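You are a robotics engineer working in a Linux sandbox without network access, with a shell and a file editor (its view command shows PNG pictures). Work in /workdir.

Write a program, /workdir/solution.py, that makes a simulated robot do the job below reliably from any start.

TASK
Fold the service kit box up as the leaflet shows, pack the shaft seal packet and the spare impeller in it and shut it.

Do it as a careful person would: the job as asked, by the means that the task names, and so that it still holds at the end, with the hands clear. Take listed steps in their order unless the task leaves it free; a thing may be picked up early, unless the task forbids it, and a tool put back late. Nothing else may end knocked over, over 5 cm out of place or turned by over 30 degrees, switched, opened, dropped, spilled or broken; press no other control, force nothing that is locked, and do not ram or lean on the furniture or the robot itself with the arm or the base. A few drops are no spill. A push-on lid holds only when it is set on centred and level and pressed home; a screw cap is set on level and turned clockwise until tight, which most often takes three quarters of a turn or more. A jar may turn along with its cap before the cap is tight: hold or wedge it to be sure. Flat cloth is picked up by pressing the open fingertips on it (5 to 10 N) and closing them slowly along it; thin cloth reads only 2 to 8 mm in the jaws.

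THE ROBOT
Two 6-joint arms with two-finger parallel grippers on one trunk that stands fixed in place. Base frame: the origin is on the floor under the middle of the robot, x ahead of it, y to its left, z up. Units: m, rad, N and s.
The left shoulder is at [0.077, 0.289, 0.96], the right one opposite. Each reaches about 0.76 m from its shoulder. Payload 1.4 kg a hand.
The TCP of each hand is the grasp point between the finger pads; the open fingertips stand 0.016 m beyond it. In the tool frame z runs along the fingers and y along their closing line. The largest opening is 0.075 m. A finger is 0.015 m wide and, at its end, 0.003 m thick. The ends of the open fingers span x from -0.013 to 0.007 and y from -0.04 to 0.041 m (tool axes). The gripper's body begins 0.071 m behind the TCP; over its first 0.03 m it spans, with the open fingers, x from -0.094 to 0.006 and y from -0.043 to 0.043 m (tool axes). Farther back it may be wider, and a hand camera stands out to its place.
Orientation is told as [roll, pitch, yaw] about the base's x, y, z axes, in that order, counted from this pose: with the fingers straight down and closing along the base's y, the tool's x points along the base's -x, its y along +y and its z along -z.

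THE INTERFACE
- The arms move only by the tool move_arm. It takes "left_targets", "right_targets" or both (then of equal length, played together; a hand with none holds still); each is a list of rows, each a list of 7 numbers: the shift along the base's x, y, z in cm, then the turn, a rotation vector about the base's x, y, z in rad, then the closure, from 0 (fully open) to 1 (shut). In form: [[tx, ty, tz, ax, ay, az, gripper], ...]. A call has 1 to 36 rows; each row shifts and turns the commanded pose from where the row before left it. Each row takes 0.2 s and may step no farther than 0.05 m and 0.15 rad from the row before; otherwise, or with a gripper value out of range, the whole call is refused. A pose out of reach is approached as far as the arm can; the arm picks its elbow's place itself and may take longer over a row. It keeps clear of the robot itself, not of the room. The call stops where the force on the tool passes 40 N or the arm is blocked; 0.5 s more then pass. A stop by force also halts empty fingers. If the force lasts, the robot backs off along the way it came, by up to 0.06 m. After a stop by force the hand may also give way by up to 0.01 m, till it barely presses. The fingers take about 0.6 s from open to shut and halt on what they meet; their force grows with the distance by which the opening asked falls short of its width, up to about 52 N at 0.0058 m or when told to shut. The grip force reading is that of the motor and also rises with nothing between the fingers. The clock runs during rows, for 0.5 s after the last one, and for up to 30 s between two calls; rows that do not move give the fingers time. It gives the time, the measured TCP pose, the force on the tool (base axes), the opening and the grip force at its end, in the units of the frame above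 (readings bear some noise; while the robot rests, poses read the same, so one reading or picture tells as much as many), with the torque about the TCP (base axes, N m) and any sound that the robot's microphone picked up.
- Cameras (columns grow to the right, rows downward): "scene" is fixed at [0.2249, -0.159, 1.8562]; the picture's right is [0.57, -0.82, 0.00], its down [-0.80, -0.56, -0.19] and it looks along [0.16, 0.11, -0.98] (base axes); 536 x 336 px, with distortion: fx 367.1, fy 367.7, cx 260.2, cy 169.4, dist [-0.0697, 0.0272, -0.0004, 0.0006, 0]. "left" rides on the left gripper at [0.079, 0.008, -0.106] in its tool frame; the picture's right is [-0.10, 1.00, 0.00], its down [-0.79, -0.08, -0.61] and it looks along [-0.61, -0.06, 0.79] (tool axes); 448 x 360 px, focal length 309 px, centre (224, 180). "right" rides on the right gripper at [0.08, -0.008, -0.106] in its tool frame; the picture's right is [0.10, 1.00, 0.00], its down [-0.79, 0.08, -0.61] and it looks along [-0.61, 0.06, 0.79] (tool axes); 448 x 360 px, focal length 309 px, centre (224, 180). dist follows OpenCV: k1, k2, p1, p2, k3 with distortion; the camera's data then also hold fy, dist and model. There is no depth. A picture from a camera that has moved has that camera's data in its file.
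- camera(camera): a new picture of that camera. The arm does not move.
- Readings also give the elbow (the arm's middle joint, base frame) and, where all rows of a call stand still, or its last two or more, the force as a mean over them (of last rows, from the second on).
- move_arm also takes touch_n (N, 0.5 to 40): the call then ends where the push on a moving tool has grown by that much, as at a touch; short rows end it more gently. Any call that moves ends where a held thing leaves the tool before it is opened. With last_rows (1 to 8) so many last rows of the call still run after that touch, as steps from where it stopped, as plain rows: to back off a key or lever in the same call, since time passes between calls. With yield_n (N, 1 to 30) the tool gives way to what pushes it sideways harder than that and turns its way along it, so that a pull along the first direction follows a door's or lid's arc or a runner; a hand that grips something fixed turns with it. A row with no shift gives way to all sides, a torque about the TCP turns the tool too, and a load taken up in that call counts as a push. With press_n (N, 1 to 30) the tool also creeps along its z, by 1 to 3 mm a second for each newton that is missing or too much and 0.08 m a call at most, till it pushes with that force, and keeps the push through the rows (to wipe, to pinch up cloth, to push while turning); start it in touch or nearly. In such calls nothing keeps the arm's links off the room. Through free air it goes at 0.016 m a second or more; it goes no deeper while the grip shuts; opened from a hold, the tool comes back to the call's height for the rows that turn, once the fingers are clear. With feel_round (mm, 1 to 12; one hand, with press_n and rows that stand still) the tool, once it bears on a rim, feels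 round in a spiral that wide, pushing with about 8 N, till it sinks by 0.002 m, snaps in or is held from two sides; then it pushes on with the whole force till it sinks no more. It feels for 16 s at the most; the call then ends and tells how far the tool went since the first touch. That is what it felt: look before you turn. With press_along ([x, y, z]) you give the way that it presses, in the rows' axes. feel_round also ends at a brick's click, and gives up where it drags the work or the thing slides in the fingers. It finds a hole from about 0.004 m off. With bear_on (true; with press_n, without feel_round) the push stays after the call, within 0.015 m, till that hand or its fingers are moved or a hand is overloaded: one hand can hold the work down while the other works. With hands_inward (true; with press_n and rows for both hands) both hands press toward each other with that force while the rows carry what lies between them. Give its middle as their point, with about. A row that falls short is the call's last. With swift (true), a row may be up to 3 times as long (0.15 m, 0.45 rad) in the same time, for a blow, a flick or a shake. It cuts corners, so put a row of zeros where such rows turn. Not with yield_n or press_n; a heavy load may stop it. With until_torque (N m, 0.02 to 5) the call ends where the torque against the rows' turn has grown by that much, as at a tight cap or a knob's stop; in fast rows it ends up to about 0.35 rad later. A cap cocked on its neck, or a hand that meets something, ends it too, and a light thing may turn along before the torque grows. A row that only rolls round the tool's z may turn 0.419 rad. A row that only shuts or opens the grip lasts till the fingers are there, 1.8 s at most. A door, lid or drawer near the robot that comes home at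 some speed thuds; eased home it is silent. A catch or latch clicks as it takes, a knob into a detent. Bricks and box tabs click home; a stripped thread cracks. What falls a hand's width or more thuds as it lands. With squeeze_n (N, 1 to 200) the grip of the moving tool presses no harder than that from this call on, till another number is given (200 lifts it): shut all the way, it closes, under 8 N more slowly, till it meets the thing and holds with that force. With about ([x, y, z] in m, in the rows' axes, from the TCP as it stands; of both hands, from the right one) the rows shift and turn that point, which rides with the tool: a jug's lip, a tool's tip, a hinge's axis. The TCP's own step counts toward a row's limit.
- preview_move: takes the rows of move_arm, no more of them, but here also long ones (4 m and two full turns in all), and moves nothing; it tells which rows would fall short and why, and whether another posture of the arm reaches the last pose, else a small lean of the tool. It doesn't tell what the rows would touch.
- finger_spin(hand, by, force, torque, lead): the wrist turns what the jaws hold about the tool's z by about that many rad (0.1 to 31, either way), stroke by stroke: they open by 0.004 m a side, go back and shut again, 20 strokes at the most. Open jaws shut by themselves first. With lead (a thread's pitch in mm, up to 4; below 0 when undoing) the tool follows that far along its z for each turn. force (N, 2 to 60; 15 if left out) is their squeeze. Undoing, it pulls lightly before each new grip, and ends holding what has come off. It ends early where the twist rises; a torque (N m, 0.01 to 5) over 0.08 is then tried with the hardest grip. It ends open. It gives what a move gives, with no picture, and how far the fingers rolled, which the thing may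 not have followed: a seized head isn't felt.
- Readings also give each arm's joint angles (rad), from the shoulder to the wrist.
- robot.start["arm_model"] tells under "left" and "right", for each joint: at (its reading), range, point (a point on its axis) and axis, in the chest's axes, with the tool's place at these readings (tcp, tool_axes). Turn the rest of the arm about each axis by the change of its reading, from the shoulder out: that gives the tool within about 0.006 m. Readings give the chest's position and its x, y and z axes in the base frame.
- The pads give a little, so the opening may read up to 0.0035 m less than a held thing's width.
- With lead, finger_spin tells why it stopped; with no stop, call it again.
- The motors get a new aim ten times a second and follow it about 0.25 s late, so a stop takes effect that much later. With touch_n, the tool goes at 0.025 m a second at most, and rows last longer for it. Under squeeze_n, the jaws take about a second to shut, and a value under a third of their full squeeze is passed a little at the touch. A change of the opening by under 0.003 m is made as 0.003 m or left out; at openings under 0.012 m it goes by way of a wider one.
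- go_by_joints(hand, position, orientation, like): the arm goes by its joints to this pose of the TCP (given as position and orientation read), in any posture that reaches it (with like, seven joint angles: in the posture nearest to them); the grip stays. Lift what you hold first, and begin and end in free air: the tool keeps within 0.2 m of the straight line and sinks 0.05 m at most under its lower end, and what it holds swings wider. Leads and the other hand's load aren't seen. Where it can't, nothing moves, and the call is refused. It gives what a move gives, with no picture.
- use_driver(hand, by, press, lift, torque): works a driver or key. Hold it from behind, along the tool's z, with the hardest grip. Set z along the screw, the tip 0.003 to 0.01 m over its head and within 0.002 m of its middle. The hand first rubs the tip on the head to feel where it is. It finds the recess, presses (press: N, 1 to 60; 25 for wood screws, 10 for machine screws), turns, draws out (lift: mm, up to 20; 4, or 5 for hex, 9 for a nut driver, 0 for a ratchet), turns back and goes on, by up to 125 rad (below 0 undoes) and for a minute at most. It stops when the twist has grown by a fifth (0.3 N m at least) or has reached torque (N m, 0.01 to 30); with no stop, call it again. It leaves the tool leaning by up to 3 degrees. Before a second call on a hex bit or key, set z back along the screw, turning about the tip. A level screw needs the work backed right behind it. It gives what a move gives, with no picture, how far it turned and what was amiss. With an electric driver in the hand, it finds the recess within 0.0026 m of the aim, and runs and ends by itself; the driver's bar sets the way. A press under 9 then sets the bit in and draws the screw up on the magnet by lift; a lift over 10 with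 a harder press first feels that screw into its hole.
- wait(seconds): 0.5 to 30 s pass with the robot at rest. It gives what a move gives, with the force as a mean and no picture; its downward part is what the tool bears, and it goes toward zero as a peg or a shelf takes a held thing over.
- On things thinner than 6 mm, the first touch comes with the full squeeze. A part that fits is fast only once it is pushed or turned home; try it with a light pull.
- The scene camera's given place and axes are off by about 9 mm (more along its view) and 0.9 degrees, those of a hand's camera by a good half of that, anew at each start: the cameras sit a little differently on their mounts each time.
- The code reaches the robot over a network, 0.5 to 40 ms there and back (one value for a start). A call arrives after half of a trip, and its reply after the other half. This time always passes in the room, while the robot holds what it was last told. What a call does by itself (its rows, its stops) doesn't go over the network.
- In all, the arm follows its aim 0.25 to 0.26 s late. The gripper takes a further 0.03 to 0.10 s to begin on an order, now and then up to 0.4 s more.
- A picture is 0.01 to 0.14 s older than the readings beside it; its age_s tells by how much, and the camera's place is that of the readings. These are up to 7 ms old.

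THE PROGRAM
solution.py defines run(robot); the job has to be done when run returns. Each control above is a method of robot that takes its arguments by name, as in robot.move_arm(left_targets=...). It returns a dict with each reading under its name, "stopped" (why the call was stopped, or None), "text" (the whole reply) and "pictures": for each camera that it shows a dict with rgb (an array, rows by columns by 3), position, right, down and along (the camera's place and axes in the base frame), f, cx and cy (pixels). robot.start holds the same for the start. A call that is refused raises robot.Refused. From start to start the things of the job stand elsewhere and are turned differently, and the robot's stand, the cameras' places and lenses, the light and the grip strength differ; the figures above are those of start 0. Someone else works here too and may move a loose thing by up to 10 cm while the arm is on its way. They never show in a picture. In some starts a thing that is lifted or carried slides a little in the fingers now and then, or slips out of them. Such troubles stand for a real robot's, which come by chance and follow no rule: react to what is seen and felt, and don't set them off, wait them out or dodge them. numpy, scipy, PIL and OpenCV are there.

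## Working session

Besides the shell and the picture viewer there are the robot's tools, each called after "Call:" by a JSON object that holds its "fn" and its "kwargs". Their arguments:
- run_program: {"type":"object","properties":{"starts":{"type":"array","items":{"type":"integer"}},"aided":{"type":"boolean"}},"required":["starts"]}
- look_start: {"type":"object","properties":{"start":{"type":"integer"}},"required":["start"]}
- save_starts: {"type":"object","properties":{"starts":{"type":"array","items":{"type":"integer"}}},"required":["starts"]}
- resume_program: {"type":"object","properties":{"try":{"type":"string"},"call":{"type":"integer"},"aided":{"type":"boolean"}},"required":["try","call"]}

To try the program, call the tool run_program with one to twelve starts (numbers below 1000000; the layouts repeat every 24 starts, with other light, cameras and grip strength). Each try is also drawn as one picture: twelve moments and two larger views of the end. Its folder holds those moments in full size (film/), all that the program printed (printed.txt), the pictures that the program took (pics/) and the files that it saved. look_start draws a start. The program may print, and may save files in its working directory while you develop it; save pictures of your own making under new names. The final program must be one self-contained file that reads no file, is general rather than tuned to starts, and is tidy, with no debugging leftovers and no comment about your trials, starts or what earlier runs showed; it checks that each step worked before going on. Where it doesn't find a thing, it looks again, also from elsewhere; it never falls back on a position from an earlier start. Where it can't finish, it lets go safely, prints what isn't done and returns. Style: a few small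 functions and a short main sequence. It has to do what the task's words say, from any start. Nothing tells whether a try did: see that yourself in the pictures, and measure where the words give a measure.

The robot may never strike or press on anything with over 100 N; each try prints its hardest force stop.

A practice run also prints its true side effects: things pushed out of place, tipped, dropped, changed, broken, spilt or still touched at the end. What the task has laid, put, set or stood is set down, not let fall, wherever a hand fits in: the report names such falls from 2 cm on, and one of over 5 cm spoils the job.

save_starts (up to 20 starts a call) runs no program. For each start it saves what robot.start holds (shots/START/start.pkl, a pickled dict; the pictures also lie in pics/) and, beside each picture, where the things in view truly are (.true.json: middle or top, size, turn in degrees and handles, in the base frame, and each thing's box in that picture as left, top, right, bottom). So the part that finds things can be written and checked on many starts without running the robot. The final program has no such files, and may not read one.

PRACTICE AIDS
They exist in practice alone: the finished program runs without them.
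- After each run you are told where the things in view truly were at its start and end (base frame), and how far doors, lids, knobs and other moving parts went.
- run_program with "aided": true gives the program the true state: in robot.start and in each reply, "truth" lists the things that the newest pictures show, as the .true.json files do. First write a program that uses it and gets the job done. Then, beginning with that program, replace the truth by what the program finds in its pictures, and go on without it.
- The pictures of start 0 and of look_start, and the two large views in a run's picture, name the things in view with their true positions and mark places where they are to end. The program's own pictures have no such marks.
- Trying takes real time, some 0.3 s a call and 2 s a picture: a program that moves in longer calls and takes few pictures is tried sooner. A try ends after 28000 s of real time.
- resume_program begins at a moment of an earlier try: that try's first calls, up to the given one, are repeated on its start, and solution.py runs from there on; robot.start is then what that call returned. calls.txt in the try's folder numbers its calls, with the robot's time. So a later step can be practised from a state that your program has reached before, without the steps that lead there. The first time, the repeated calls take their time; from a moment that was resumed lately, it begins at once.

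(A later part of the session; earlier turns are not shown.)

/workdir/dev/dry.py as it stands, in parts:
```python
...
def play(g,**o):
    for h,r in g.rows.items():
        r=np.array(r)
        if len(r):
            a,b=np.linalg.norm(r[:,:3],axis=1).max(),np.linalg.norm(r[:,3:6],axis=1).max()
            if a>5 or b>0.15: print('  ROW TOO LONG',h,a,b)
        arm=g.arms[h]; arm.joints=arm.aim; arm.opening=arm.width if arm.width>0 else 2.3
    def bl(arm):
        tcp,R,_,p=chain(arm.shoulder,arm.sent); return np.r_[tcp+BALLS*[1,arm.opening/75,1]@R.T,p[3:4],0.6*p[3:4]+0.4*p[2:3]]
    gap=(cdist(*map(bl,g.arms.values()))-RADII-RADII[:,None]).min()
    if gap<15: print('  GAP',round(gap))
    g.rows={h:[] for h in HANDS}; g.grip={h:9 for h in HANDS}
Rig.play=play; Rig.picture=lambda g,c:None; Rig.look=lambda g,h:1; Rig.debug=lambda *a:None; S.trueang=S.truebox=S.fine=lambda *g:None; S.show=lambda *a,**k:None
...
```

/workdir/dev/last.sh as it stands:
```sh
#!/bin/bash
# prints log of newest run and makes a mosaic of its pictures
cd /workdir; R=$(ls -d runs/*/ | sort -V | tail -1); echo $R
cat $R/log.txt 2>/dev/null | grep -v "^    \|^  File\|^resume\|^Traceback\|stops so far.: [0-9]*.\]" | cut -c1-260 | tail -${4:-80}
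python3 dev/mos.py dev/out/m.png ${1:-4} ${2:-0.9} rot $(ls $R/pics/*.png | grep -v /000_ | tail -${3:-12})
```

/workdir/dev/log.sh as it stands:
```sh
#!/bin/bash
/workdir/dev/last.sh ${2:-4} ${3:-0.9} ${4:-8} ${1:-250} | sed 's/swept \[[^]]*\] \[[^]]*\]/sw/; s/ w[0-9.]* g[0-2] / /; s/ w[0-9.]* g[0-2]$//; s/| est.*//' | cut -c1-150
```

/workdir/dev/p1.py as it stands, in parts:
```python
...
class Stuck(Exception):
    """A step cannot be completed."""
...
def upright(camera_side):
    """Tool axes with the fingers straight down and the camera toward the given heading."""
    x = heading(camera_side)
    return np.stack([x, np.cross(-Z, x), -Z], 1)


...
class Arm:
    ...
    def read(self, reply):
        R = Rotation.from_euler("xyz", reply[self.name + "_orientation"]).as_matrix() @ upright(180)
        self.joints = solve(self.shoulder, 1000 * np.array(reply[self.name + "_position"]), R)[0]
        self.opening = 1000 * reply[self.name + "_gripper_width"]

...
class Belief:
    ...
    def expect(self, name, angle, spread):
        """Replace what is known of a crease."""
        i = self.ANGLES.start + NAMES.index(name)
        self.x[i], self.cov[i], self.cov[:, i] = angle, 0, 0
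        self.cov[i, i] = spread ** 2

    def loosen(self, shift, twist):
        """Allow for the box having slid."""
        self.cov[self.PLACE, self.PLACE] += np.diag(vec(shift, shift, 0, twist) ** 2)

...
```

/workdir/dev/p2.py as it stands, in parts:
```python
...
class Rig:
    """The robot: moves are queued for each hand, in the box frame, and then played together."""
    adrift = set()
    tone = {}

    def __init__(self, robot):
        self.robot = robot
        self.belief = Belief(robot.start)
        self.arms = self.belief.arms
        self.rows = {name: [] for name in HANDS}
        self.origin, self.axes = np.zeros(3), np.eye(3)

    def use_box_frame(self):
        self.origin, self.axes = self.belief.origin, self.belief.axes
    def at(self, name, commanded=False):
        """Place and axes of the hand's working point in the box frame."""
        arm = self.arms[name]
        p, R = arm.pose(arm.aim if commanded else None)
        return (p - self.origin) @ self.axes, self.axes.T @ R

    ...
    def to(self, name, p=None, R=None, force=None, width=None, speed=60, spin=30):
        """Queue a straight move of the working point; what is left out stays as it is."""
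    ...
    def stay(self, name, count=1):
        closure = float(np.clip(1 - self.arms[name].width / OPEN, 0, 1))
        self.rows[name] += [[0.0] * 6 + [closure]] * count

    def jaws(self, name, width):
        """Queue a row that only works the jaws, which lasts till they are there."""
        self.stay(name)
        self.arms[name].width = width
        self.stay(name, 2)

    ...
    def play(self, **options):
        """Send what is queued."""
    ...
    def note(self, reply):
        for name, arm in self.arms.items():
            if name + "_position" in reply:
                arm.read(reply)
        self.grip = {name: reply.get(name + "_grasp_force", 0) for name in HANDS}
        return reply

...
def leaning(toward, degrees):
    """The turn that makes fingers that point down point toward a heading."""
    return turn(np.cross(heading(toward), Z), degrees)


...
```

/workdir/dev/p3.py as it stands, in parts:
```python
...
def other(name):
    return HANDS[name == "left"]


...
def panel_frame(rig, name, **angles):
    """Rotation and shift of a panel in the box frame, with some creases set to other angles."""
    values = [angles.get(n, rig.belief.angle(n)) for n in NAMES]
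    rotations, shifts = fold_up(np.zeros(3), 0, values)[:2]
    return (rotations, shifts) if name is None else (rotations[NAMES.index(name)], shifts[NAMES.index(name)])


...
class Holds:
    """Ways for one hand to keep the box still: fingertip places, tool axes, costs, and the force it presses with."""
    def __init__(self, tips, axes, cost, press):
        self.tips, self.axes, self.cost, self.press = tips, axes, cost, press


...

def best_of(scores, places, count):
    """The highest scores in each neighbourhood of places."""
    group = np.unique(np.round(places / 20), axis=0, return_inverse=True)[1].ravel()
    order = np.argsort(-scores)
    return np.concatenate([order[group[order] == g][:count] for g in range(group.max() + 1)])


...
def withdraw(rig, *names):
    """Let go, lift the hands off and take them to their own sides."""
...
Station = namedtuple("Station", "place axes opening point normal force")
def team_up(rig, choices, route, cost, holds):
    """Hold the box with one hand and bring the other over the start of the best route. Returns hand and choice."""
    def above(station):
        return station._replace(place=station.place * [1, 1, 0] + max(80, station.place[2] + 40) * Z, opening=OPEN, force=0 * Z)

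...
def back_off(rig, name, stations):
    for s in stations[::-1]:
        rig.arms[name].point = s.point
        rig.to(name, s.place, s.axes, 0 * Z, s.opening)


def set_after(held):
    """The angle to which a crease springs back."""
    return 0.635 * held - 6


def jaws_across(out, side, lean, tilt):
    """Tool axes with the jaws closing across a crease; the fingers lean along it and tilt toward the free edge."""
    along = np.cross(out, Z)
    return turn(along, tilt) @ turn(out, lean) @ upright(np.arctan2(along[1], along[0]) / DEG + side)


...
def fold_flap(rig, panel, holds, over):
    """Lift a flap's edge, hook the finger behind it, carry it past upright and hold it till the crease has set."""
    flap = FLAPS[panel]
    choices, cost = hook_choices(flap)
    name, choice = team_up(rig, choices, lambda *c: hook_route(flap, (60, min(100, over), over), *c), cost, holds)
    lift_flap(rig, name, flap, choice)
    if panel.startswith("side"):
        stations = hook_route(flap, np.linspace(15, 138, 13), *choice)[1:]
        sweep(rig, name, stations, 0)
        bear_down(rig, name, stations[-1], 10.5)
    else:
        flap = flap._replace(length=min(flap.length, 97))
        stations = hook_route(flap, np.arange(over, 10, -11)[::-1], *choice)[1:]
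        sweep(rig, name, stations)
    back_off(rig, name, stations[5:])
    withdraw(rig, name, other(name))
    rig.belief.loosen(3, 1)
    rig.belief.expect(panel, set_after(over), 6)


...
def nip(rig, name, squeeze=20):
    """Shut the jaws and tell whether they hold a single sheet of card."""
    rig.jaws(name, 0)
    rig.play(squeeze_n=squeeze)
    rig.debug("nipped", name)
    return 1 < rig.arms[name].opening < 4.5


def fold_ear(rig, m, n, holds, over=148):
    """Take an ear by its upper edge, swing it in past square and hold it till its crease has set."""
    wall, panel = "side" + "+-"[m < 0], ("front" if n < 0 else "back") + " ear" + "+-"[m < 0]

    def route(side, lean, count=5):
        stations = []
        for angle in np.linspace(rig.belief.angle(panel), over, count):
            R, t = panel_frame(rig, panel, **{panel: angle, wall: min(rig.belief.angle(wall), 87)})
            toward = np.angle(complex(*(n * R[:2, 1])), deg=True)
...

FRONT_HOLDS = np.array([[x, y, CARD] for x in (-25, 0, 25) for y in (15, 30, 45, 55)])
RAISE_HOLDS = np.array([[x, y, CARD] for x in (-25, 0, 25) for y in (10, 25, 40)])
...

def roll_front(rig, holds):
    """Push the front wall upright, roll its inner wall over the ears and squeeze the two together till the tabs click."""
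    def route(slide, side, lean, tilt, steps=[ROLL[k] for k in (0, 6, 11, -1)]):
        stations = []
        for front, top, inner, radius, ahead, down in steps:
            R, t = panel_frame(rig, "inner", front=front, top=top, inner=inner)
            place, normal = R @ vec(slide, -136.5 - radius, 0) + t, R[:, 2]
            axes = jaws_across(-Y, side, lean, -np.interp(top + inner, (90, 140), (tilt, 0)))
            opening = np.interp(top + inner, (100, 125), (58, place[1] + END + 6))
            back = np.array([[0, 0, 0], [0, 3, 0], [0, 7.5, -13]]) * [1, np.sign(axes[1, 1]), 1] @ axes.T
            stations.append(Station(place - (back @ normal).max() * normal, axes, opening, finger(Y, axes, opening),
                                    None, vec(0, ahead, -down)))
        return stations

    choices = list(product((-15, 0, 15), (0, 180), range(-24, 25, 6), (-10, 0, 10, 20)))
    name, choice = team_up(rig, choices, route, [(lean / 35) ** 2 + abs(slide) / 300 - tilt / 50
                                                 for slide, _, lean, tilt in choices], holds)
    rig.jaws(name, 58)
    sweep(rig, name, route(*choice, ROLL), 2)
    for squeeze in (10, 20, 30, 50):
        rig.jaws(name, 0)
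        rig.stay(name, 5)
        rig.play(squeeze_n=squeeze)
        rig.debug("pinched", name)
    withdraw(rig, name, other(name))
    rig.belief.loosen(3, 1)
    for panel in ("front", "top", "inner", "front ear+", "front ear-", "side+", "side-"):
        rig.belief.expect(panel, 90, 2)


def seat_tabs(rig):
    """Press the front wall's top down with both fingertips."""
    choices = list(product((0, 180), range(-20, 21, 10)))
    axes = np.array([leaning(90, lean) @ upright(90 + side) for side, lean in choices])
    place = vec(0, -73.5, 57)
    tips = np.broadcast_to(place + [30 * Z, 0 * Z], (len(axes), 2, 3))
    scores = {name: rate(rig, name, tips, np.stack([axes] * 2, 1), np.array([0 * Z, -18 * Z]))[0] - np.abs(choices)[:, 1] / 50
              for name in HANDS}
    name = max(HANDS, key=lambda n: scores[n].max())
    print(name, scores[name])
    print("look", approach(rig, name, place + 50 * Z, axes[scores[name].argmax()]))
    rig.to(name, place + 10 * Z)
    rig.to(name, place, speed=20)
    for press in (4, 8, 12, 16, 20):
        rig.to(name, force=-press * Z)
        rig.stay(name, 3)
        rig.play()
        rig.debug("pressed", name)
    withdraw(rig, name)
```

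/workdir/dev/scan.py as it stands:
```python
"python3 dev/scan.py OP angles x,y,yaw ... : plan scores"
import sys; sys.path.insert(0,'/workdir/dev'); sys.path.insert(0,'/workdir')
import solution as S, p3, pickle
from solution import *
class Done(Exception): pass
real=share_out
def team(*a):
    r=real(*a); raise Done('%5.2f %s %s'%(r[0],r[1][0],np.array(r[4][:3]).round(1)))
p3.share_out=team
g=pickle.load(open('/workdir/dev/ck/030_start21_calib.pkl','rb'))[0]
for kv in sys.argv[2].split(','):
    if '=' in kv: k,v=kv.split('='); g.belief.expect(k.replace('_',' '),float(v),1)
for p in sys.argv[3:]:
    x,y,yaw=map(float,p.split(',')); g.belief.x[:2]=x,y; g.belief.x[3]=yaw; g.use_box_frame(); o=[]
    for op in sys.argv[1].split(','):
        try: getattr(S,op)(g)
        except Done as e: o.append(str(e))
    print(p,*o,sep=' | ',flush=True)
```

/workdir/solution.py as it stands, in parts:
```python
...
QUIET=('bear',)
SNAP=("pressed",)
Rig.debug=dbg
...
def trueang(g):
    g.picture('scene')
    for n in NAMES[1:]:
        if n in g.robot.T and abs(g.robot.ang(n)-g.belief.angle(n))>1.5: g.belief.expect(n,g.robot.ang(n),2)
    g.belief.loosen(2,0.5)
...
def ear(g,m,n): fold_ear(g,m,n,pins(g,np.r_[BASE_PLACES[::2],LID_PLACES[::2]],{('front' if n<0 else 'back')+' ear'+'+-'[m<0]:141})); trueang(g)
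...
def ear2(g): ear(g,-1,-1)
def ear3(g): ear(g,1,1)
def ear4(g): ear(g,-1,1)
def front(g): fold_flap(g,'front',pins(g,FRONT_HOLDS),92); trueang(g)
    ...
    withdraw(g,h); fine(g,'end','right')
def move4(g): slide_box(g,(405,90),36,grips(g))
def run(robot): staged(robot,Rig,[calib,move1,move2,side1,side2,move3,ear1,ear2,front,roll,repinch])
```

```bash
cd /workdir; rm -f dev/ck/084* dev/ck/069*; cat > /tmp/edit.py <<'E'
s=open('/workdir/dev/p3.py').read()
a=s.index("    for squeeze in (10, 20, 30, 50):"); b=s.index("    withdraw(rig, name, other(name))",a)
s=s[:a]+"    click_tabs(rig, name)\n"+s[b:]
s=s[:s.index("def seat_tabs")]
a=s.index("def roll_front")
s=s[:a]+'''def click_tabs(rig, name):
    """Pinch the rolled wall flat, slide the eased jaws down it till its tabs click, and press its top level."""
    arm = rig.arms[name]
    rig.heard.clear()
    for squeeze in (15, 35, 55):
        if arm.opening > 11:
            rig.jaws(name, 0)
            rig.stay(name, 5)
            rig.play(squeeze_n=squeeze)
            rig.debug("pinched", name)
    if arm.opening > 11:
        raise Stuck("the inner wall does not go down")
    arm.point = TIP
    arm.aim, arm.sliding = arm.joints, np.zeros(6)
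    wall = rig.at(name)[0]
    rig.to(name, wall, force=0 * Z)
    rig.stay(name, 5)
    rig.play(squeeze_n=7)
    rig.debug("eased", name)
    for press in (7, 11, 15, 19):
        if "click" not in rig.heard:
            rig.to(name, force=-press * Z)
            rig.stay(name, 3)
            rig.play()
            rig.debug("slid", name)
    rig.to(name, force=0 * Z)
    rig.jaws(name, 26)
    rig.play(squeeze_n=30)
    if "click" not in rig.heard:
        raise Stuck("the tabs did not click")
    rig.to(name, wall * [1, 1, 0] + 72 * Z)
    rig.jaws(name, 2)
    rig.to(name, wall * [1, 1, 0] + 57 * Z + Y, speed=25)
    rig.to(name, force=-16 * Z)
    rig.stay(name, 15)
    rig.play()
    rig.debug("topped", name)


'''+s[a:]
s=s.replace('''def best_of(''','''def front_grips(rig):
    """The jaws take the finished front wall from above."""
    choices = list(product((-45, -20, 0, 20, 45), (0, 180), range(-24, 25, 12), (0, 8)))
    return Holds(np.array([vec(x, -73, 30) for x, *_ in choices]), np.array([jaws_across(-Y, *c[1:]) for c in choices]),
                 np.array([abs(lean) / 150 + tilt / 40 + (lean * x < -500) for x, _, lean, tilt in choices]), 0)


def best_of(''')
open('/workdir/dev/p3.py','w').write(s)
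s=open('/workdir/dev/p2.py').read()
s=s.replace("    tone = {}\n","    tone = {}\n    heard = []\n")
s=s.replace("""        self.grip = {name: reply.get(name + "_grasp_force", 0) for name in HANDS}
""","""        self.heard += re.findall("click|thud", reply.get("text", ""))
""")
open('/workdir/dev/p2.py','w').write(s)
s=open('/workdir/solution.py').read()
a=s.index("def seat"); b=s.index("def move4")
s=s[:a]+s[b:]
s=s.replace("front,roll,repinch])","front,roll])").replace('SNAP=("pressed",)','SNAP=("pinched","eased","slid","topped")')
s=s.replace("def ear3(g): ear(g,1,1)","def ear3(g): fold_ear(g,1,1,front_grips(g)); trueang(g)").replace("def ear4(g): ear(g,-1,1)","def ear4(g): fold_ear(g,-1,1,front_grips(g)); trueang(g)")
open('/workdir/solution.py','w').write(s)
E
python3 /tmp/edit.py; grep -n "rig.grip\|\.grip\b" dev/p*.py | head -3; sed -i 's#030_start21_calib.pkl#080_start21_roll.pkl#' dev/scan.py;  python3 dev/scan.py ear3,ear4 - 390,-40,18 420,-40,18 420,-70,18 450,-70,18 420,-70,35 450,-70,35 450,-100,35 480,-100,50 450,-50,50 480,-70,65; sed -i 's#080_start21_roll.pkl#030_start21_calib.pkl#' dev/scan.py
```

```text
dev/p3_pinch.py:208:    held = rig.grip[name] > 2
dev/p3_pump.py:213:    opening = arm.width = arm.opening - rig.grip[name] / 4.7
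dev/p3_pump.py:221:        if rig.grip[name] < 1 and degrees > 14:
390,-40,18 |  0.10 l [ 0.4 -0.2 28.9] | -3.40 r [  0.9   0.7 -29. ]
420,-40,18 | -0.92 l [ 0.6 -0.2 13.3] | -3.20 r [  0.8   0.7 -26.5]
420,-70,18 | -1.99 l [  0.8   1.  -15.1] | -4.35 r [  0.9   0.5 -38.1]
450,-70,18 | -4.28 l [-1.5 -0.2 -1.6] | -5.17 r [  0.9  -1.  -30. ]
420,-70,35 | -1.12 l [-0.8 -0.2 28.9] | -5.65 l [-3.6  1.  -6.4]
450,-70,35 | -2.31 l [-0.7 -0.2 13.3] | -6.07 l [-4.   0.9 -5.8]
450,-100,35 | -3.44 l [-1.9 -0.2 13.3] | -5.96 l [-3.7  0.9 -7.6]
480,-100,50 | -4.49 l [-2.9 -0.2 13.3] | -7.00 l [ -2.1   0.9 -40.8]
450,-50,50 | -2.70 l [-2.4 -0.2 28.9] | -6.11 l [ -2.1   0.9 -28.4]
480,-70,65 | -4.96 l [-4.6 -0.2 28.9] | -5.92 l [-1.2 -1.5 -8.7]
```

```bash
cd /workdir; cat > /tmp/edit.py <<'E'
s=open('/workdir/dev/p3.py').read()
a=s.index("def fold_ear"); b=s.index("FRONT_HOLDS =")
s=s[:a]+'''def fold_ear(rig, m, n, holds):
    """Take an ear by its upper edge, swing it in past square and hold it till its crease has set."""
    wall, panel = "side" + "+-"[m < 0], ("front" if n < 0 else "back") + " ear" + "+-"[m < 0]

    def route(side, lean, early, over, count=5):
        stations = []
        for k, angle in enumerate(np.linspace(rig.belief.angle(panel) + early, over, count)):
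            R, t = panel_frame(rig, panel, **{panel: angle, wall: min(rig.belief.angle(wall), 88)})
            toward = np.angle(complex(*(n * R[:2, 1])), deg=True)
            stations.append(Station(R @ vec(m * 126, n * (EAR + 37), CARD / 2) + t,
                                    leaning(toward, lean) @ upright(toward + side), 0 if k else 60, TIP, None, 0 * Z))
        return stations

    choices = list(product((0, 180), range(-24, 25, 6), (8, 22), (148,) if n < 0 else (148, 134, 120)))
    cost = [(lean / 40) ** 2 + early / 200 + (148 - over) / 100 for _, lean, early, over in choices]
    name, choice = team_up(rig, choices, route, cost, holds)
    first, *stations = route(*choice, 18)
    rig.to(name, first.place + 25 * Z, first.axes, width=66)
    rig.to(name, first.place)
    rig.play()
    if not nip(rig, name):
        raise Stuck("the " + panel + " was missed")
    for s in stations:
        rig.to(name, s.place, s.axes, 0.7 * Z)
    rig.stay(name, 40)
    rig.play()
    rig.debug("held", name)
    back_off(rig, name, stations[11:])
    rig.play()
    rig.debug("back", name)
    withdraw(rig, name, other(name))
    rig.belief.loosen(3, 1)
    rig.belief.expect(panel, set_after(choice[-1]), 8)


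'''+s[b:]
s=s.replace('''        self.tips, self.axes, self.cost, self.press = tips, axes, cost, press
''','''        self.tips, self.axes, self.cost, self.press = tips, axes, cost, press
''')
open('/workdir/dev/p3.py','w').write(s)
s=open('/workdir/solution.py').read()
s=s.replace("def ear3(g): fold_ear(g,1,1,front_grips(g)); trueang(g)","def ear3(g): ear(g,1,1)\ndef ear3f(g): fold_ear(g,1,1,front_grips(g)); trueang(g)").replace("def ear4(g): fold_ear(g,-1,1,front_grips(g)); trueang(g)","def ear4(g): ear(g,-1,1)\ndef ear4f(g): fold_ear(g,-1,1,front_grips(g)); trueang(g)")
open('/workdir/solution.py','w').write(s)
s=open('/workdir/dev/scan.py').read()
s=s.replace("'/workdir/dev/ck/030_start21_calib.pkl'","'/workdir/dev/ck/'+os.environ.get('CK','030_start21_calib')+'.pkl'").replace("import sys;","import sys,os;")
open('/workdir/dev/scan.py','w').write(s)
E
python3 /tmp/edit.py;  CK=080_start21_roll python3 dev/scan.py ear3,ear3f,ear4,ear4f - 390,-40,18 420,-40,18 420,-70,18 450,-70,18 420,-70,35 450,-70,35 450,-100,35 480,-100,50 450,-50,50 480,-70,65 420,-70,0 420,-40,0
```

```text
390,-40,18 | -0.78 l [0.5 0.8 5.6] |  0.13 l [ 0.5 -0.2 28.3] |  1.64 r [ 0.7  0.9 33.8] | -2.16 l [-2.8  1.  25.7]
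420,-40,18 | -0.15 l [ 0.7 -0.1 21.3] | -0.46 l [0.5 1.  6.1] |  1.65 r [ 0.7  0.9 33.8] | -2.58 r [  0.5   0.7 -15.3]
420,-70,18 | -1.15 l [ 0.8  0.7 -1.2] | -0.46 l [0.5 1.  6.1] |  1.64 r [ 0.7  0.9 33.8] | -3.02 l [-2.9  1.  17.4]
450,-70,18 | -2.28 l [ 0.   0.3 -2.1] | -1.30 l [-0.3  0.9  7.3] |  1.64 r [ 0.7  0.9 33.8] | -4.71 l [-3.3  0.7  4.2]
420,-70,35 |  0.79 l [ 0.5  0.8 23.8] | -0.50 l [0.5 1.  6.1] |  1.58 r [ 0.7  0.9 33.8] | -1.89 l [-0.6  1.   2.7]
450,-70,35 | -0.26 l [0.6 0.9 9.2] | -0.51 l [0.5 0.9 7.3] |  1.58 r [ 0.7  0.9 33.8] | -2.83 l [-1.   0.8 -2.1]
450,-100,35 | -0.80 l [-0.1  0.9 10.9] | -0.52 l [0.5 0.9 7.3] |  1.56 r [ 0.7  0.9 33.8] | -2.63 l [-0.7  1.  -4.6]
480,-100,50 | -0.78 l [-0.   0.8 10.9] | -1.84 l [-0.3  0.3  7.3] |  0.91 r [ 0.1  0.8 34.1] | -3.95 l [ -0.6   0.8 -19.9]
450,-50,50 |  0.88 l [ 0.   0.9 34.9] | -0.03 l [ 0.   0.8 19.9] |  1.47 r [ 0.6  0.9 34.1] | -2.06 l [ 0.5  0.8 -9.8]
480,-70,65 | -1.18 l [-2.   0.8 38. ] | -2.19 l [-2.1  0.8 19.9] | -1.55 r [-2.4  0.9 33.4] | -3.58 l [-0.5 -2.2 18.9]
420,-70,0 | -2.30 l [-0.5  0.3  4.9] | -2.58 l [ -0.   1. -12.] |  1.57 r [ 0.6  1.  34.5] | -3.32 l [-3.5  1.  20.5]
420,-40,0 | -1.79 l [ 0.4 -0.   3.9] | -1.25 l [0.3 0.9 1.5] |  1.57 r [ 0.6  1.  33.7] | -2.87 l [-3.   1.  20.5]
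```

```bash
cd /workdir; cat >> /tmp/e.txt <<'E'
E
sed -i 's/^def ear3f.*/def ear3f(g): fold_ear(g,1,1,grips(g))/; s/^def ear4f.*/def ear4f(g): fold_ear(g,-1,1,grips(g))/' solution.py; CK=080_start21_roll python3 dev/scan.py ear3,ear3f,ear4 - $(for a in 20 30 40 50; do for p in 390,-40 390,-80 420,-20 420,-60 450,-40 450,-80; do echo $p,$a; done; done)
```

```text
390,-40,20 | -0.58 l [0.4 0.9 7.5] |  1.50 l [ 0.7  0.8 32.1] |  1.64 r [ 0.7  0.9 33.8]
390,-80,20 |  0.17 l [ 0.4  0.9 15.4] |  1.16 l [ 0.5  0.6 29.7] |  1.64 r [ 0.7  0.9 33.8]
420,-20,20 | -0.33 l [ 0.8 -0.2 19.2] |  1.40 l [ 0.8  0.7 29.7] |  1.65 r [ 0.7  0.9 33.8]
420,-60,20 | -1.40 l [ 0.7  0.8 -4.4] |  0.31 l [ 0.8  0.7 16.7] |  1.64 r [ 0.7  0.9 33.8]
450,-40,20 | -0.40 l [ 0.5  0.1 19. ] |  0.00 l [ 0.5  0.7 16.7] |  1.65 r [ 0.7  0.9 33.8]
450,-80,20 | -2.95 l [-0.9  0.8 -4.4] | -1.95 l [-1.5  0.6 17.3] |  1.63 r [ 0.7  0.9 33.8]
390,-40,30 |  1.10 l [ 0.4  0.8 29.7] |  1.19 l [ 0.6  0.6 36.9] |  1.62 r [ 0.7  0.9 33.8]
390,-80,30 |  0.87 l [ 0.2  0.7 32.5] |  0.85 l [ 0.2  0.6 36.9] |  1.60 r [ 0.7  0.9 33.8]
420,-20,30 | -0.09 l [ 0.5  0.8 13.2] |  1.30 l [ 0.5  0.8 32.1] |  1.62 r [ 0.7  0.9 33.8]
420,-60,30 |  0.26 l [ 0.6  0.9 14.6] |  0.49 l [ 0.6  0.6 20.9] |  1.61 r [ 0.7  0.9 33.8]
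450,-40,30 | -0.59 l [0.4 0.9 7.6] |  0.83 l [ 0.2  0.6 29.7] |  1.61 r [ 0.7  0.9 33.8]
450,-80,30 | -0.89 l [0.2 0.9 5.2] | -0.94 l [-0.5  0.6 16.7] |  1.59 r [ 0.7  0.9 33.8]
390,-40,40 |  0.24 l [ 0.2  0.2 27.6] |  1.03 l [ 0.4  0.6 35.1] |  1.58 r [ 0.7  0.9 33.8]
390,-80,40 |  0.42 l [ 0.4  0.6 23.4] |  0.86 l [ 0.4  0.8 25.7] |  1.56 r [ 0.7  0.9 33.8]
420,-20,40 |  1.06 l [ 0.5  0.7 27.9] |  1.16 l [ 0.5  0.6 36.9] |  1.58 r [ 0.7  0.9 33.8]
420,-60,40 |  1.23 l [ 0.3  0.9 31.1] |  0.79 l [ 0.3  0.8 25.7] |  1.56 r [ 0.7  0.9 33.8]
450,-40,40 |  0.59 l [ 0.5  0.9 19.9] |  0.12 l [ 0.5  0.4 20.9] |  1.57 r [ 0.7  0.9 33.8]
450,-80,40 |  0.07 l [-0.   0.9 20.7] | -0.75 l [ 0.   0.9 10.5] |  1.54 r [ 0.7  0.9 33.8]
390,-40,50 | -0.13 l [ 0.3  0.4 19.8] |  0.99 l [ 0.1  0.9 30.9] |  1.50 r [ 0.6  0.8 33.8]
390,-80,50 | -0.77 l [-0.4  0.4 19.8] |  0.34 l [-0.1  0.8 25.7] |  1.46 r [ 0.6  0.8 34.1]
420,-20,50 |  0.77 l [ 0.3  0.6 28.3] |  0.86 l [ 0.4  0.8 25.7] |  1.49 r [ 0.6  0.9 34.1]
420,-60,50 |  0.53 l [ 0.4  0.1 31. ] |  0.86 l [ 0.4  0.8 25.7] |  1.47 r [ 0.6  0.8 34.1]
450,-40,50 |  1.14 l [ 0.3  0.9 35.2] |  0.74 l [ 0.3  0.8 25.7] |  1.48 r [ 0.6  0.9 34.1]
450,-80,50 |  0.57 l [ 0.2  0.9 23.8] | -0.63 l [0.2 0.8 9.7] |  1.46 r [ 0.6  0.8 34.1]
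```

```bash
cd /workdir; sed -i '/^def ear3f/d; /^def ear4f/d; s/^def ear3(g).*/def ear3(g): fold_ear(g,1,1,grips(g)); trueang(g)/; s/front,roll\])/front,roll,ear3,ear4])/; s/^QUIET=.*/QUIET=("bear","swept")/' solution.py; mv dev/ck/080* /tmp/; python3 - <<'E'
s=open('/workdir/dev/dry.py').read()
s=s.replace("g.grip={h:9 for h in HANDS}","g.heard.append('click')")
open('/workdir/dev/dry.py','w').write(s)
E
python3 dev/dry.py 078_start21_front roll ear3 ear4
```

```text
right [ 1.3  0.8 25.3] (0, 0, -6, 20) hold [ 0. 55.  6.] [-0.  -5.  -8.7] [ 0.   8.7 -5. ]
look 1
== roll 0.6
left [ 0.8  0.7 29.7] (0, 6, 8, 148) hold [-86.5 -25.   26. ] [ 0.   5.  -8.7] [-0.  -8.7 -5. ]
look 1
== ear3 0.3
right [ 0.7  0.9 33.8] (180, 12, 8, 148) hold [ 45. 210.   4.] [-1.5  0.9 -9.8] [-8.5  4.9  1.7]
look 1
== ear4 0.9
```

Call:
{"fn": "resume_program", "kwargs": {"try": "078_start21", "call": 195, "aided": true}}

```text
start 21: the program ran to its end; ended at 449 s after 42 calls; force stops 0; side effects: kit box is still touched; kit box inner is still touched; picture: runs/085_start21/film.png
truly, at the start (base frame, m): service kit box middle [0.501, 0.055, 0.741], turned 19.0 degrees; shaft seal packet middle [0.767, -0.179, 0.749], turned -83.0 degrees; service kit box inside top [0.5, 0.056, 0.743], turned 19.0 degrees; spare impeller middle [0.632, -0.221, 0.748], turned -42.0 degrees; service kit box lid flap middle [0.407, 0.334, 0.741], turned to 0.0 degrees (shut 90.0, open 0.0); service kit box left front ear middle [0.426, -0.079, 0.741], turned to -0.0 degrees (shut 90.0, open 0.0); service kit box lid middle [0.436, 0.245, 0.741], turned to 0.0 degrees (shut 90.0, open 0.0); service kit box left side middle [0.393, 0.018, 0.741], turned to -0.0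 degrees (shut 90.0, open 0.0); service kit box left lid wing middle [0.339, 0.216, 0.741], turned to 0.0 degrees (shut 90.0, open 0.0); service kit box right lid wing middle [0.532, 0.281, 0.741], turned to 0.0 degrees (shut 90.0, open 0.0); service kit box inner wall middle [0.552, -0.1, 0.741], turned to -0.0 degrees (shut 90.0, open 0.0); service kit box wall top middle [0.543, -0.072, 0.741], turned to -0.0 degrees (shut 90.0, open 0.0); service kit box front wall middle [0.534, -0.043, 0.741], turned to -0.0 degrees (shut 90.0, open 0.0); service kit box left back ear middle [0.361, 0.116, 0.741], turned to 0.0 degrees (shut 90.0, open 0.0); service kit box back wall middle [0.468, 0.152, 0.741], turned to -0.0 degrees (shut 90.0, open 0.0); service kit box right back ear middle [0.575, 0.188, 0.741], turned to 0.0 degrees (shut 90.0, open 0.0)
truly, at the end (base frame, m): service kit box middle [0.391, -0.034, 0.741], turned 20.0 degrees; shaft seal packet middle [0.767, -0.179, 0.749], turned -83.0 degrees; service kit box inside top [0.39, -0.032, 0.743], turned 20.0 degrees; spare impeller middle [0.632, -0.221, 0.748], turned -42.0 degrees; service kit box front wall middle [0.416, -0.106, 0.768], turned to 89.0 degrees (shut 90.0, open 0.0); service kit box inner wall middle [0.413, -0.096, 0.771], turned to 97.3 degrees (shut 90.0, open 0.0); service kit box wall top middle [0.415, -0.104, 0.796], turned to 71.8 degrees (shut 90.0, open 0.0); service kit box back wall middle [0.356, 0.064, 0.741], turned to 0.2 degrees (shut 90.0, open 0.0); service kit box left front ear middle [0.361, -0.122, 0.768], turned to 89.6 degrees (shut 90.0, open 0.0); service kit box right front ear middle [0.469, -0.084, 0.768], turned to 89.6 degrees (shut 90.0, open 0.0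); service kit box left back ear middle [0.262, 0.024, 0.768], turned to -31.9 degrees (shut 90.0, open 0.0); service kit box left side middle [0.309, -0.063, 0.768], turned to 90.1 degrees (shut 90.0, open 0.0); service kit box right side middle [0.472, -0.005, 0.768], turned to 90.1 degrees (shut 90.0, open 0.0); service kit box right back ear middle [0.455, 0.093, 0.768], turned to -35.2 degrees (shut 90.0, open 0.0); service kit box lid middle [0.323, 0.156, 0.742], turned to -0.2 degrees (shut 90.0, open 0.0); service kit box left lid wing middle [0.226, 0.125, 0.742], turned to 0.3 degrees (shut 90.0, open 0.0)
truly, parts that move: service kit box lid flap turns from 90 (shut) to 0 (open) degrees: 0 at the start, 0 to 0.3 on the way, 0.3 at the end; service kit box left front ear turns from 90 (shut) to 0 (open) degrees: -0 at the start, -0 to 90.1 on the way, 89.6 at the end; service kit box lid turns from 90 (shut) to 0 (open) degrees: 0 at the start, -0.2 to 0 on the way, -0.2 at the end; service kit box left side turns from 90 (shut) to 0 (open) degrees: -0 at the start, -0 to 90.1 on the way, 90.1 at the end; service kit box left lid wing turns from 90 (shut) to 0 (open) degrees: 0 at the start, 0 to 0.3 on the way, 0.3 at the end; service kit box right lid wing turns from 90 (shut) to 0 (open) degrees: 0 at the start, 0 to 0.5 on the way, 0.5 at the end; service kit box inner wall turns from 90 (shut) to 0 (open) degrees: -0 at the start, -0 to 110.7 on the way, 97.3 at the end; service kit box wall top turns from 90 (shut) to 0 (open) degrees: -0 at the start, -0 to 98.4 on the way, 71.8 at the end
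```

```bash
cd /workdir; dev/log.sh 60
```

```text
runs/085_start21/
right [ 1.3  0.8 25.3] (0, 0, -6, 20) hold [ 0. 55.  6.] [-0.  -5.  -8.7] [ 0.   8.7 -5. ]
198 hold 0.99 l:-5,61,2 P0,-0,-19 box[390 -34 741] 20 t0 fe-=88 s-=89 in=1 tp=1 fr=48 be-=-32 be+=-35 s+=89 fe+=87
look 0.89
222 held r:-2,-45,9 P0,-2,-3 fe-=90 in=54 tp=98 fr=90 s+=90 fe+=90
224 pinched r:-2,-46,7 P0,-2,-2 w27.6 g11 in=62 tp=97
226 pinched r:-2,-53,8 P0,-0,-3 w8.6 g39 in=111 tp=69
228 eased r:-2,-72,9 P-0,0,-1 w8.6 g38
230 slid r:-1,-72,7 P-0,0,-7 w8.6 g39
232 slid r:-1,-72,7 P-0,0,-11 w8.6 g39
234 slid r:-1,-72,6 P0,0,-15 w8.6 g39
236 slid r:-1,-72,6 P0,0,-18 w8.6 g39
p1.Stuck: the tabs did not click

237 failed l:-4,60,2 P0,0,-19 r:-2,-71,9 P0,-0,-1 w25.6 g0 box[391 -34 741] 20 t0 fe-=90 s-=90 in=97 tp=72 fr=89 be-=-32 be+=-35 s+=90 fe+=90 
```

```bash
cd /workdir; cat > /tmp/edit.py <<'E'
s=open('/workdir/dev/p3.py').read()
s=s.replace('''    rig.to(name, wall, force=0 * Z)
    rig.stay(name, 5)
    rig.play(squeeze_n=7)
    rig.debug("eased", name)
''','''    rig.to(name, wall, force=0 * Z)
    rig.play()
    for squeeze in (20, 12, 7):
        rig.stay(name, 8)
        rig.play(squeeze_n=squeeze)
        rig.debug("eased", name)
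''')
open('/workdir/dev/p3.py','w').write(s)
E
python3 /tmp/edit.py
```

```text
(no output)
```

Call:
{"fn": "resume_program", "kwargs": {"try": "078_start21", "call": 195, "aided": true}}

```text
start 21: the program ran to its end; ended at 455 s after 47 calls; force stops 0; side effects: kit box is still touched; kit box inner is still touched; picture: runs/086_start21/film.png
truly, at the start (base frame, m): service kit box middle [0.501, 0.055, 0.741], turned 19.0 degrees; shaft seal packet middle [0.767, -0.179, 0.749], turned -83.0 degrees; service kit box inside top [0.5, 0.056, 0.743], turned 19.0 degrees; spare impeller middle [0.632, -0.221, 0.748], turned -42.0 degrees; service kit box lid flap middle [0.407, 0.334, 0.741], turned to 0.0 degrees (shut 90.0, open 0.0); service kit box left front ear middle [0.426, -0.079, 0.741], turned to -0.0 degrees (shut 90.0, open 0.0); service kit box lid middle [0.436, 0.245, 0.741], turned to 0.0 degrees (shut 90.0, open 0.0); service kit box left side middle [0.393, 0.018, 0.741], turned to -0.0 degrees (shut 90.0, open 0.0); service kit box left lid wing middle [0.339, 0.216, 0.741], turned to 0.0 degrees (shut 90.0, open 0.0); service kit box right lid wing middle [0.532, 0.281, 0.741], turned to 0.0 degrees (shut 90.0, open 0.0); service kit box inner wall middle [0.552, -0.1, 0.741], turned to -0.0 degrees (shut 90.0, open 0.0); service kit box wall top middle [0.543, -0.072, 0.741], turned to -0.0 degrees (shut 90.0, open 0.0); service kit box front wall middle [0.534, -0.043, 0.741], turned to -0.0 degrees (shut 90.0, open 0.0); service kit box left back ear middle [0.361, 0.116, 0.741], turned to 0.0 degrees (shut 90.0, open 0.0); service kit box back wall middle [0.468, 0.152, 0.741], turned to -0.0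 degrees (shut 90.0, open 0.0); service kit box right back ear middle [0.575, 0.188, 0.741], turned to 0.0 degrees (shut 90.0, open 0.0)
truly, at the end (base frame, m): service kit box middle [0.391, -0.034, 0.741], turned 20.0 degrees; shaft seal packet middle [0.767, -0.179, 0.749], turned -83.0 degrees; service kit box inside top [0.39, -0.032, 0.743], turned 20.0 degrees; spare impeller middle [0.632, -0.221, 0.748], turned -42.0 degrees; service kit box front wall middle [0.416, -0.106, 0.768], turned to 89.0 degrees (shut 90.0, open 0.0); service kit box inner wall middle [0.413, -0.096, 0.771], turned to 97.9 degrees (shut 90.0, open 0.0); service kit box wall top middle [0.415, -0.104, 0.796], turned to 71.4 degrees (shut 90.0, open 0.0); service kit box back wall middle [0.356, 0.063, 0.741], turned to 0.2 degrees (shut 90.0, open 0.0); service kit box left front ear middle [0.361, -0.122, 0.768], turned to 89.6 degrees (shut 90.0, open 0.0); service kit box right front ear middle [0.469, -0.084, 0.768], turned to 89.6 degrees (shut 90.0, open 0.0); service kit box left back ear middle [0.262, 0.024, 0.768], turned to -31.9 degrees (shut 90.0, open 0.0); service kit box left side middle [0.309, -0.063, 0.768], turned to 90.0 degrees (shut 90.0, open 0.0); service kit box right side middle [0.472, -0.005, 0.768], turned to 90.1 degrees (shut 90.0, open 0.0); service kit box right back ear middle [0.455, 0.092, 0.768], turned to -35.2 degrees (shut 90.0, open 0.0); service kit box lid middle [0.323, 0.156, 0.742], turned to -0.2 degrees (shut 90.0, open 0.0); service kit box left lid wing middle [0.226, 0.125, 0.742], turned to 0.3 degrees (shut 90.0, open 0.0)
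truly, parts that move: service kit box lid flap turns from 90 (shut) to 0 (open) degrees: 0 at the start, 0 to 0.3 on the way, 0.3 at the end; service kit box left front ear turns from 90 (shut) to 0 (open) degrees: -0 at the start, -0 to 90.1 on the way, 89.6 at the end; service kit box lid turns from 90 (shut) to 0 (open) degrees: 0 at the start, -0.2 to 0 on the way, -0.2 at the end; service kit box left side turns from 90 (shut) to 0 (open) degrees: -0 at the start, -0 to 90.1 on the way, 90 at the end; service kit box left lid wing turns from 90 (shut) to 0 (open) degrees: 0 at the start, 0 to 0.3 on the way, 0.3 at the end; service kit box right lid wing turns from 90 (shut) to 0 (open) degrees: 0 at the start, 0 to 0.5 on the way, 0.5 at the end; service kit box inner wall turns from 90 (shut) to 0 (open) degrees: -0 at the start, -0 to 111 on the way, 97.9 at the end; service kit box wall top turns from 90 (shut) to 0 (open) degrees: -0 at the start, -0 to 98.4 on the way, 71.4 at the end
```

```bash
cd /workdir; dev/log.sh 60
```

```text
runs/086_start21/
right [ 1.3  0.8 25.3] (0, 0, -6, 20) hold [ 0. 55.  6.] [-0.  -5.  -8.7] [ 0.   8.7 -5. ]
198 hold 0.99 l:-4,60,2 P0,0,-19 box[390 -34 741] 20 t0 fe-=88 s-=89 in=1 tp=1 fr=48 be-=-32 be+=-35 s+=89 fe+=87
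look 0.89
222 held r:-1,-45,10 P0,-2,-3 fe-=90 in=53 tp=98 fr=90 s+=90 fe+=90
224 pinched r:-1,-47,8 P0,-2,-2 w27.0 g10 in=62 tp=97
226 pinched r:-2,-54,9 P-0,-0,-3 w8.6 g38 in=111 tp=69
229 eased r:-2,-73,10 P-0,0,-1 w8.6 g38
231 eased r:-2,-73,10 P-0,0,-1 w8.6 g39
233 eased r:-2,-73,10 P-0,0,-1 w8.6 g38
235 slid r:-1,-72,9 P-0,0,-7 w8.6 g39
237 slid r:-1,-72,8 P-0,0,-11 w8.6 g39
239 slid r:-1,-73,8 P0,0,-15 w8.6 g38
241 slid r:-1,-73,7 P0,0,-18 w8.6 g38
p1.Stuck: the tabs did not click

242 failed l:-4,60,2 P0,0,-19 r:-2,-72,10 P-0,-0,-1 w25.7 g0 box[391 -34 741] 20 t0 fe-=90 s-=90 in=98 tp=71 fr=89 be-=-32 be+=-35 s+=90 fe+=90 
```

```bash
cd /workdir; cat > /tmp/edit.py <<'E'
s=open('/workdir/dev/p3.py').read()
s=s.replace('''    for squeeze in (20, 12, 7):
        rig.stay(name, 8)
        rig.play(squeeze_n=squeeze)
        rig.debug("eased", name)
''','''    rig.debug("centred", name)
''').replace('''    arm.point = TIP
    arm.aim, arm.sliding''','''    for squeeze in (20, 12, 7):
        rig.stay(name, 8)
        rig.play(squeeze_n=squeeze)
        rig.debug("eased", name)
    arm.point = TIP
    arm.aim, arm.sliding''')
open('/workdir/dev/p3.py','w').write(s)
E
python3 /tmp/edit.py
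```

```text
(no output)
```

Call:
{"fn": "resume_program", "kwargs": {"try": "078_start21", "call": 195, "aided": true}}

```text
start 21: the program ran to its end; ended at 455 s after 47 calls; force stops 0; side effects: kit box is still touched; picture: runs/087_start21/film.png
truly, at the start (base frame, m): service kit box middle [0.501, 0.055, 0.741], turned 19.0 degrees; shaft seal packet middle [0.767, -0.179, 0.749], turned -83.0 degrees; service kit box inside top [0.5, 0.056, 0.743], turned 19.0 degrees; spare impeller middle [0.632, -0.221, 0.748], turned -42.0 degrees; service kit box lid flap middle [0.407, 0.334, 0.741], turned to 0.0 degrees (shut 90.0, open 0.0); service kit box left front ear middle [0.426, -0.079, 0.741], turned to -0.0 degrees (shut 90.0, open 0.0); service kit box lid middle [0.436, 0.245, 0.741], turned to 0.0 degrees (shut 90.0, open 0.0); service kit box left side middle [0.393, 0.018, 0.741], turned to -0.0 degrees (shut 90.0, open 0.0); service kit box left lid wing middle [0.339, 0.216, 0.741], turned to 0.0 degrees (shut 90.0, open 0.0); service kit box right lid wing middle [0.532, 0.281, 0.741], turned to 0.0 degrees (shut 90.0, open 0.0); service kit box inner wall middle [0.552, -0.1, 0.741], turned to -0.0 degrees (shut 90.0, open 0.0); service kit box wall top middle [0.543, -0.072, 0.741], turned to -0.0 degrees (shut 90.0, open 0.0); service kit box front wall middle [0.534, -0.043, 0.741], turned to -0.0 degrees (shut 90.0, open 0.0); service kit box left back ear middle [0.361, 0.116, 0.741], turned to 0.0 degrees (shut 90.0, open 0.0); service kit box back wall middle [0.468, 0.152, 0.741], turned to -0.0 degrees (shut 90.0, open 0.0); service kit box right back ear middle [0.575, 0.188, 0.741], turned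 to 0.0 degrees (shut 90.0, open 0.0)
truly, at the end (base frame, m): service kit box middle [0.391, -0.034, 0.741], turned 20.0 degrees; shaft seal packet middle [0.767, -0.179, 0.749], turned -83.0 degrees; service kit box inside top [0.39, -0.032, 0.743], turned 20.0 degrees; spare impeller middle [0.632, -0.221, 0.748], turned -42.0 degrees; service kit box front wall middle [0.416, -0.106, 0.768], turned to 89.8 degrees (shut 90.0, open 0.0); service kit box inner wall middle [0.414, -0.099, 0.771], turned to 108.8 degrees (shut 90.0, open 0.0); service kit box wall top middle [0.415, -0.103, 0.796], turned to 69.6 degrees (shut 90.0, open 0.0); service kit box back wall middle [0.356, 0.063, 0.741], turned to 0.2 degrees (shut 90.0, open 0.0); service kit box left front ear middle [0.361, -0.122, 0.768], turned to 89.6 degrees (shut 90.0, open 0.0); service kit box right front ear middle [0.469, -0.084, 0.768], turned to 89.6 degrees (shut 90.0, open 0.0); service kit box left back ear middle [0.262, 0.024, 0.768], turned to -31.9 degrees (shut 90.0, open 0.0); service kit box left side middle [0.309, -0.063, 0.768], turned to 90.0 degrees (shut 90.0, open 0.0); service kit box right side middle [0.472, -0.005, 0.768], turned to 90.1 degrees (shut 90.0, open 0.0); service kit box right back ear middle [0.455, 0.092, 0.768], turned to -35.2 degrees (shut 90.0, open 0.0); service kit box lid middle [0.323, 0.156, 0.742], turned to -0.2 degrees (shut 90.0, open 0.0); service kit box left lid wing middle [0.226, 0.125, 0.742], turned to 0.3 degrees (shut 90.0, open 0.0)
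truly, parts that move: service kit box lid flap turns from 90 (shut) to 0 (open) degrees: 0 at the start, 0 to 0.3 on the way, 0.3 at the end; service kit box left front ear turns from 90 (shut) to 0 (open) degrees: -0 at the start, -0 to 90.1 on the way, 89.6 at the end; service kit box lid turns from 90 (shut) to 0 (open) degrees: 0 at the start, -0.2 to 0 on the way, -0.2 at the end; service kit box left side turns from 90 (shut) to 0 (open) degrees: -0 at the start, -0 to 90.1 on the way, 90 at the end; service kit box left lid wing turns from 90 (shut) to 0 (open) degrees: 0 at the start, 0 to 0.3 on the way, 0.3 at the end; service kit box right lid wing turns from 90 (shut) to 0 (open) degrees: 0 at the start, 0 to 0.5 on the way, 0.5 at the end; service kit box inner wall turns from 90 (shut) to 0 (open) degrees: -0 at the start, -0 to 110.3 on the way, 108.8 at the end; service kit box wall top turns from 90 (shut) to 0 (open) degrees: -0 at the start, -0 to 98.4 on the way, 69.6 at the end
```

```bash
cd /workdir; dev/log.sh 60
```

```text
runs/087_start21/
right [ 1.3  0.8 25.3] (0, 0, -6, 20) hold [ 0. 55.  6.] [-0.  -5.  -8.7] [ 0.   8.7 -5. ]
198 hold 0.99 l:-4,61,2 P0,-0,-19 box[390 -34 741] 20 t0 fe-=88 s-=89 in=1 tp=1 fr=48 be-=-32 be+=-35 s+=89 fe+=87
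look 0.84
222 held r:-2,-45,10 P0,-2,-3 fe-=90 in=53 tp=98 fr=90 s+=90 fe+=90
224 pinched r:-1,-47,8 P0,-2,-2 w27.0 g11 in=62 tp=97
226 pinched r:-1,-53,9 P0,-0,-2 w8.6 g37 in=110 tp=70
228 eased r:-2,-53,9 P0,-0,-2 w8.6 g37
230 eased r:-2,-53,9 P0,-0,-2 w8.6 g37
232 eased r:-2,-53,9 P0,-0,-2 w8.6 g37
233 centred r:-2,-71,10 P0,-0,-1 w8.6 g38
235 slid r:-1,-72,9 P-0,0,-7 w8.6 g38
237 slid r:-1,-72,8 P0,0,-11 w8.6 g37
239 slid r:-1,-72,7 P0,0,-15 w8.6 g37
241 slid r:-1,-72,7 P0,0,-18 w8.6 g38
p1.Stuck: the tabs did not click

242 failed l:-4,60,2 P0,-0,-19 r:-2,-72,10 P0,-0,-1 w25.6 g0 box[391 -34 741] 20 t0 fe-=90 s-=90 in=109 tp=70 fr=90 be-=-32 be+=-35 s+=90 fe+=90 
```

```bash
cd /workdir; cat > /tmp/edit.py <<'E'
s=open('/workdir/dev/p3.py').read()
s=s.replace('''    for squeeze in (20, 12, 7):
        rig.stay(name, 8)
        rig.play(squeeze_n=squeeze)
        rig.debug("eased", name)
''','''    rig.jaws(name, arm.opening)
    rig.stay(name, 5)
    rig.play(squeeze_n=200)
    rig.debug("eased", name)
''')
open('/workdir/dev/p3.py','w').write(s)
E
python3 /tmp/edit.py
```

```text
(no output)
```

Call:
{"fn": "resume_program", "kwargs": {"try": "078_start21", "call": 195, "aided": true}}

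```text
start 21: the program ran to its end; ended at 451 s after 43 calls; force stops 0; side effects: kit box is still touched; picture: runs/088_start21/film.png
truly, at the start (base frame, m): service kit box middle [0.501, 0.055, 0.741], turned 19.0 degrees; shaft seal packet middle [0.767, -0.179, 0.749], turned -83.0 degrees; service kit box inside top [0.5, 0.056, 0.743], turned 19.0 degrees; spare impeller middle [0.632, -0.221, 0.748], turned -42.0 degrees; service kit box lid flap middle [0.407, 0.334, 0.741], turned to 0.0 degrees (shut 90.0, open 0.0); service kit box left front ear middle [0.426, -0.079, 0.741], turned to -0.0 degrees (shut 90.0, open 0.0); service kit box lid middle [0.436, 0.245, 0.741], turned to 0.0 degrees (shut 90.0, open 0.0); service kit box left side middle [0.393, 0.018, 0.741], turned to -0.0 degrees (shut 90.0, open 0.0); service kit box left lid wing middle [0.339, 0.216, 0.741], turned to 0.0 degrees (shut 90.0, open 0.0); service kit box right lid wing middle [0.532, 0.281, 0.741], turned to 0.0 degrees (shut 90.0, open 0.0); service kit box inner wall middle [0.552, -0.1, 0.741], turned to -0.0 degrees (shut 90.0, open 0.0); service kit box wall top middle [0.543, -0.072, 0.741], turned to -0.0 degrees (shut 90.0, open 0.0); service kit box front wall middle [0.534, -0.043, 0.741], turned to -0.0 degrees (shut 90.0, open 0.0); service kit box left back ear middle [0.361, 0.116, 0.741], turned to 0.0 degrees (shut 90.0, open 0.0); service kit box back wall middle [0.468, 0.152, 0.741], turned to -0.0 degrees (shut 90.0, open 0.0); service kit box right back ear middle [0.575, 0.188, 0.741], turned to 0.0 degrees (shut 90.0, open 0.0)
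truly, at the end (base frame, m): service kit box middle [0.391, -0.034, 0.741], turned 20.0 degrees; shaft seal packet middle [0.767, -0.179, 0.749], turned -83.0 degrees; service kit box inside top [0.39, -0.032, 0.743], turned 20.0 degrees; spare impeller middle [0.632, -0.221, 0.748], turned -42.0 degrees; service kit box front wall middle [0.416, -0.106, 0.768], turned to 89.7 degrees (shut 90.0, open 0.0); service kit box inner wall middle [0.414, -0.1, 0.77], turned to 103.3 degrees (shut 90.0, open 0.0); service kit box wall top middle [0.415, -0.103, 0.795], turned to 75.7 degrees (shut 90.0, open 0.0); service kit box back wall middle [0.356, 0.063, 0.741], turned to 0.2 degrees (shut 90.0, open 0.0); service kit box left front ear middle [0.361, -0.122, 0.768], turned to 89.6 degrees (shut 90.0, open 0.0); service kit box right front ear middle [0.469, -0.084, 0.768], turned to 89.6 degrees (shut 90.0, open 0.0); service kit box left back ear middle [0.262, 0.024, 0.768], turned to -31.9 degrees (shut 90.0, open 0.0); service kit box left side middle [0.309, -0.063, 0.768], turned to 90.1 degrees (shut 90.0, open 0.0); service kit box right side middle [0.472, -0.005, 0.768], turned to 90.1 degrees (shut 90.0, open 0.0); service kit box right back ear middle [0.455, 0.092, 0.768], turned to -35.2 degrees (shut 90.0, open 0.0); service kit box lid middle [0.323, 0.156, 0.742], turned to -0.2 degrees (shut 90.0, open 0.0); service kit box left lid wing middle [0.226, 0.124, 0.742], turned to 0.3 degrees (shut 90.0, open 0.0)
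truly, parts that move: service kit box lid flap turns from 90 (shut) to 0 (open) degrees: 0 at the start, 0 to 0.3 on the way, 0.3 at the end; service kit box left front ear turns from 90 (shut) to 0 (open) degrees: -0 at the start, -0 to 90.1 on the way, 89.6 at the end; service kit box lid turns from 90 (shut) to 0 (open) degrees: 0 at the start, -0.2 to 0 on the way, -0.2 at the end; service kit box left side turns from 90 (shut) to 0 (open) degrees: -0 at the start, -0 to 90.1 on the way, 90.1 at the end; service kit box left lid wing turns from 90 (shut) to 0 (open) degrees: 0 at the start, 0 to 0.3 on the way, 0.3 at the end; service kit box right lid wing turns from 90 (shut) to 0 (open) degrees: 0 at the start, 0 to 0.5 on the way, 0.5 at the end; service kit box inner wall turns from 90 (shut) to 0 (open) degrees: -0 at the start, -0 to 110.8 on the way, 103.3 at the end; service kit box wall top turns from 90 (shut) to 0 (open) degrees: -0 at the start, -0 to 98.3 on the way, 75.7 at the end
```

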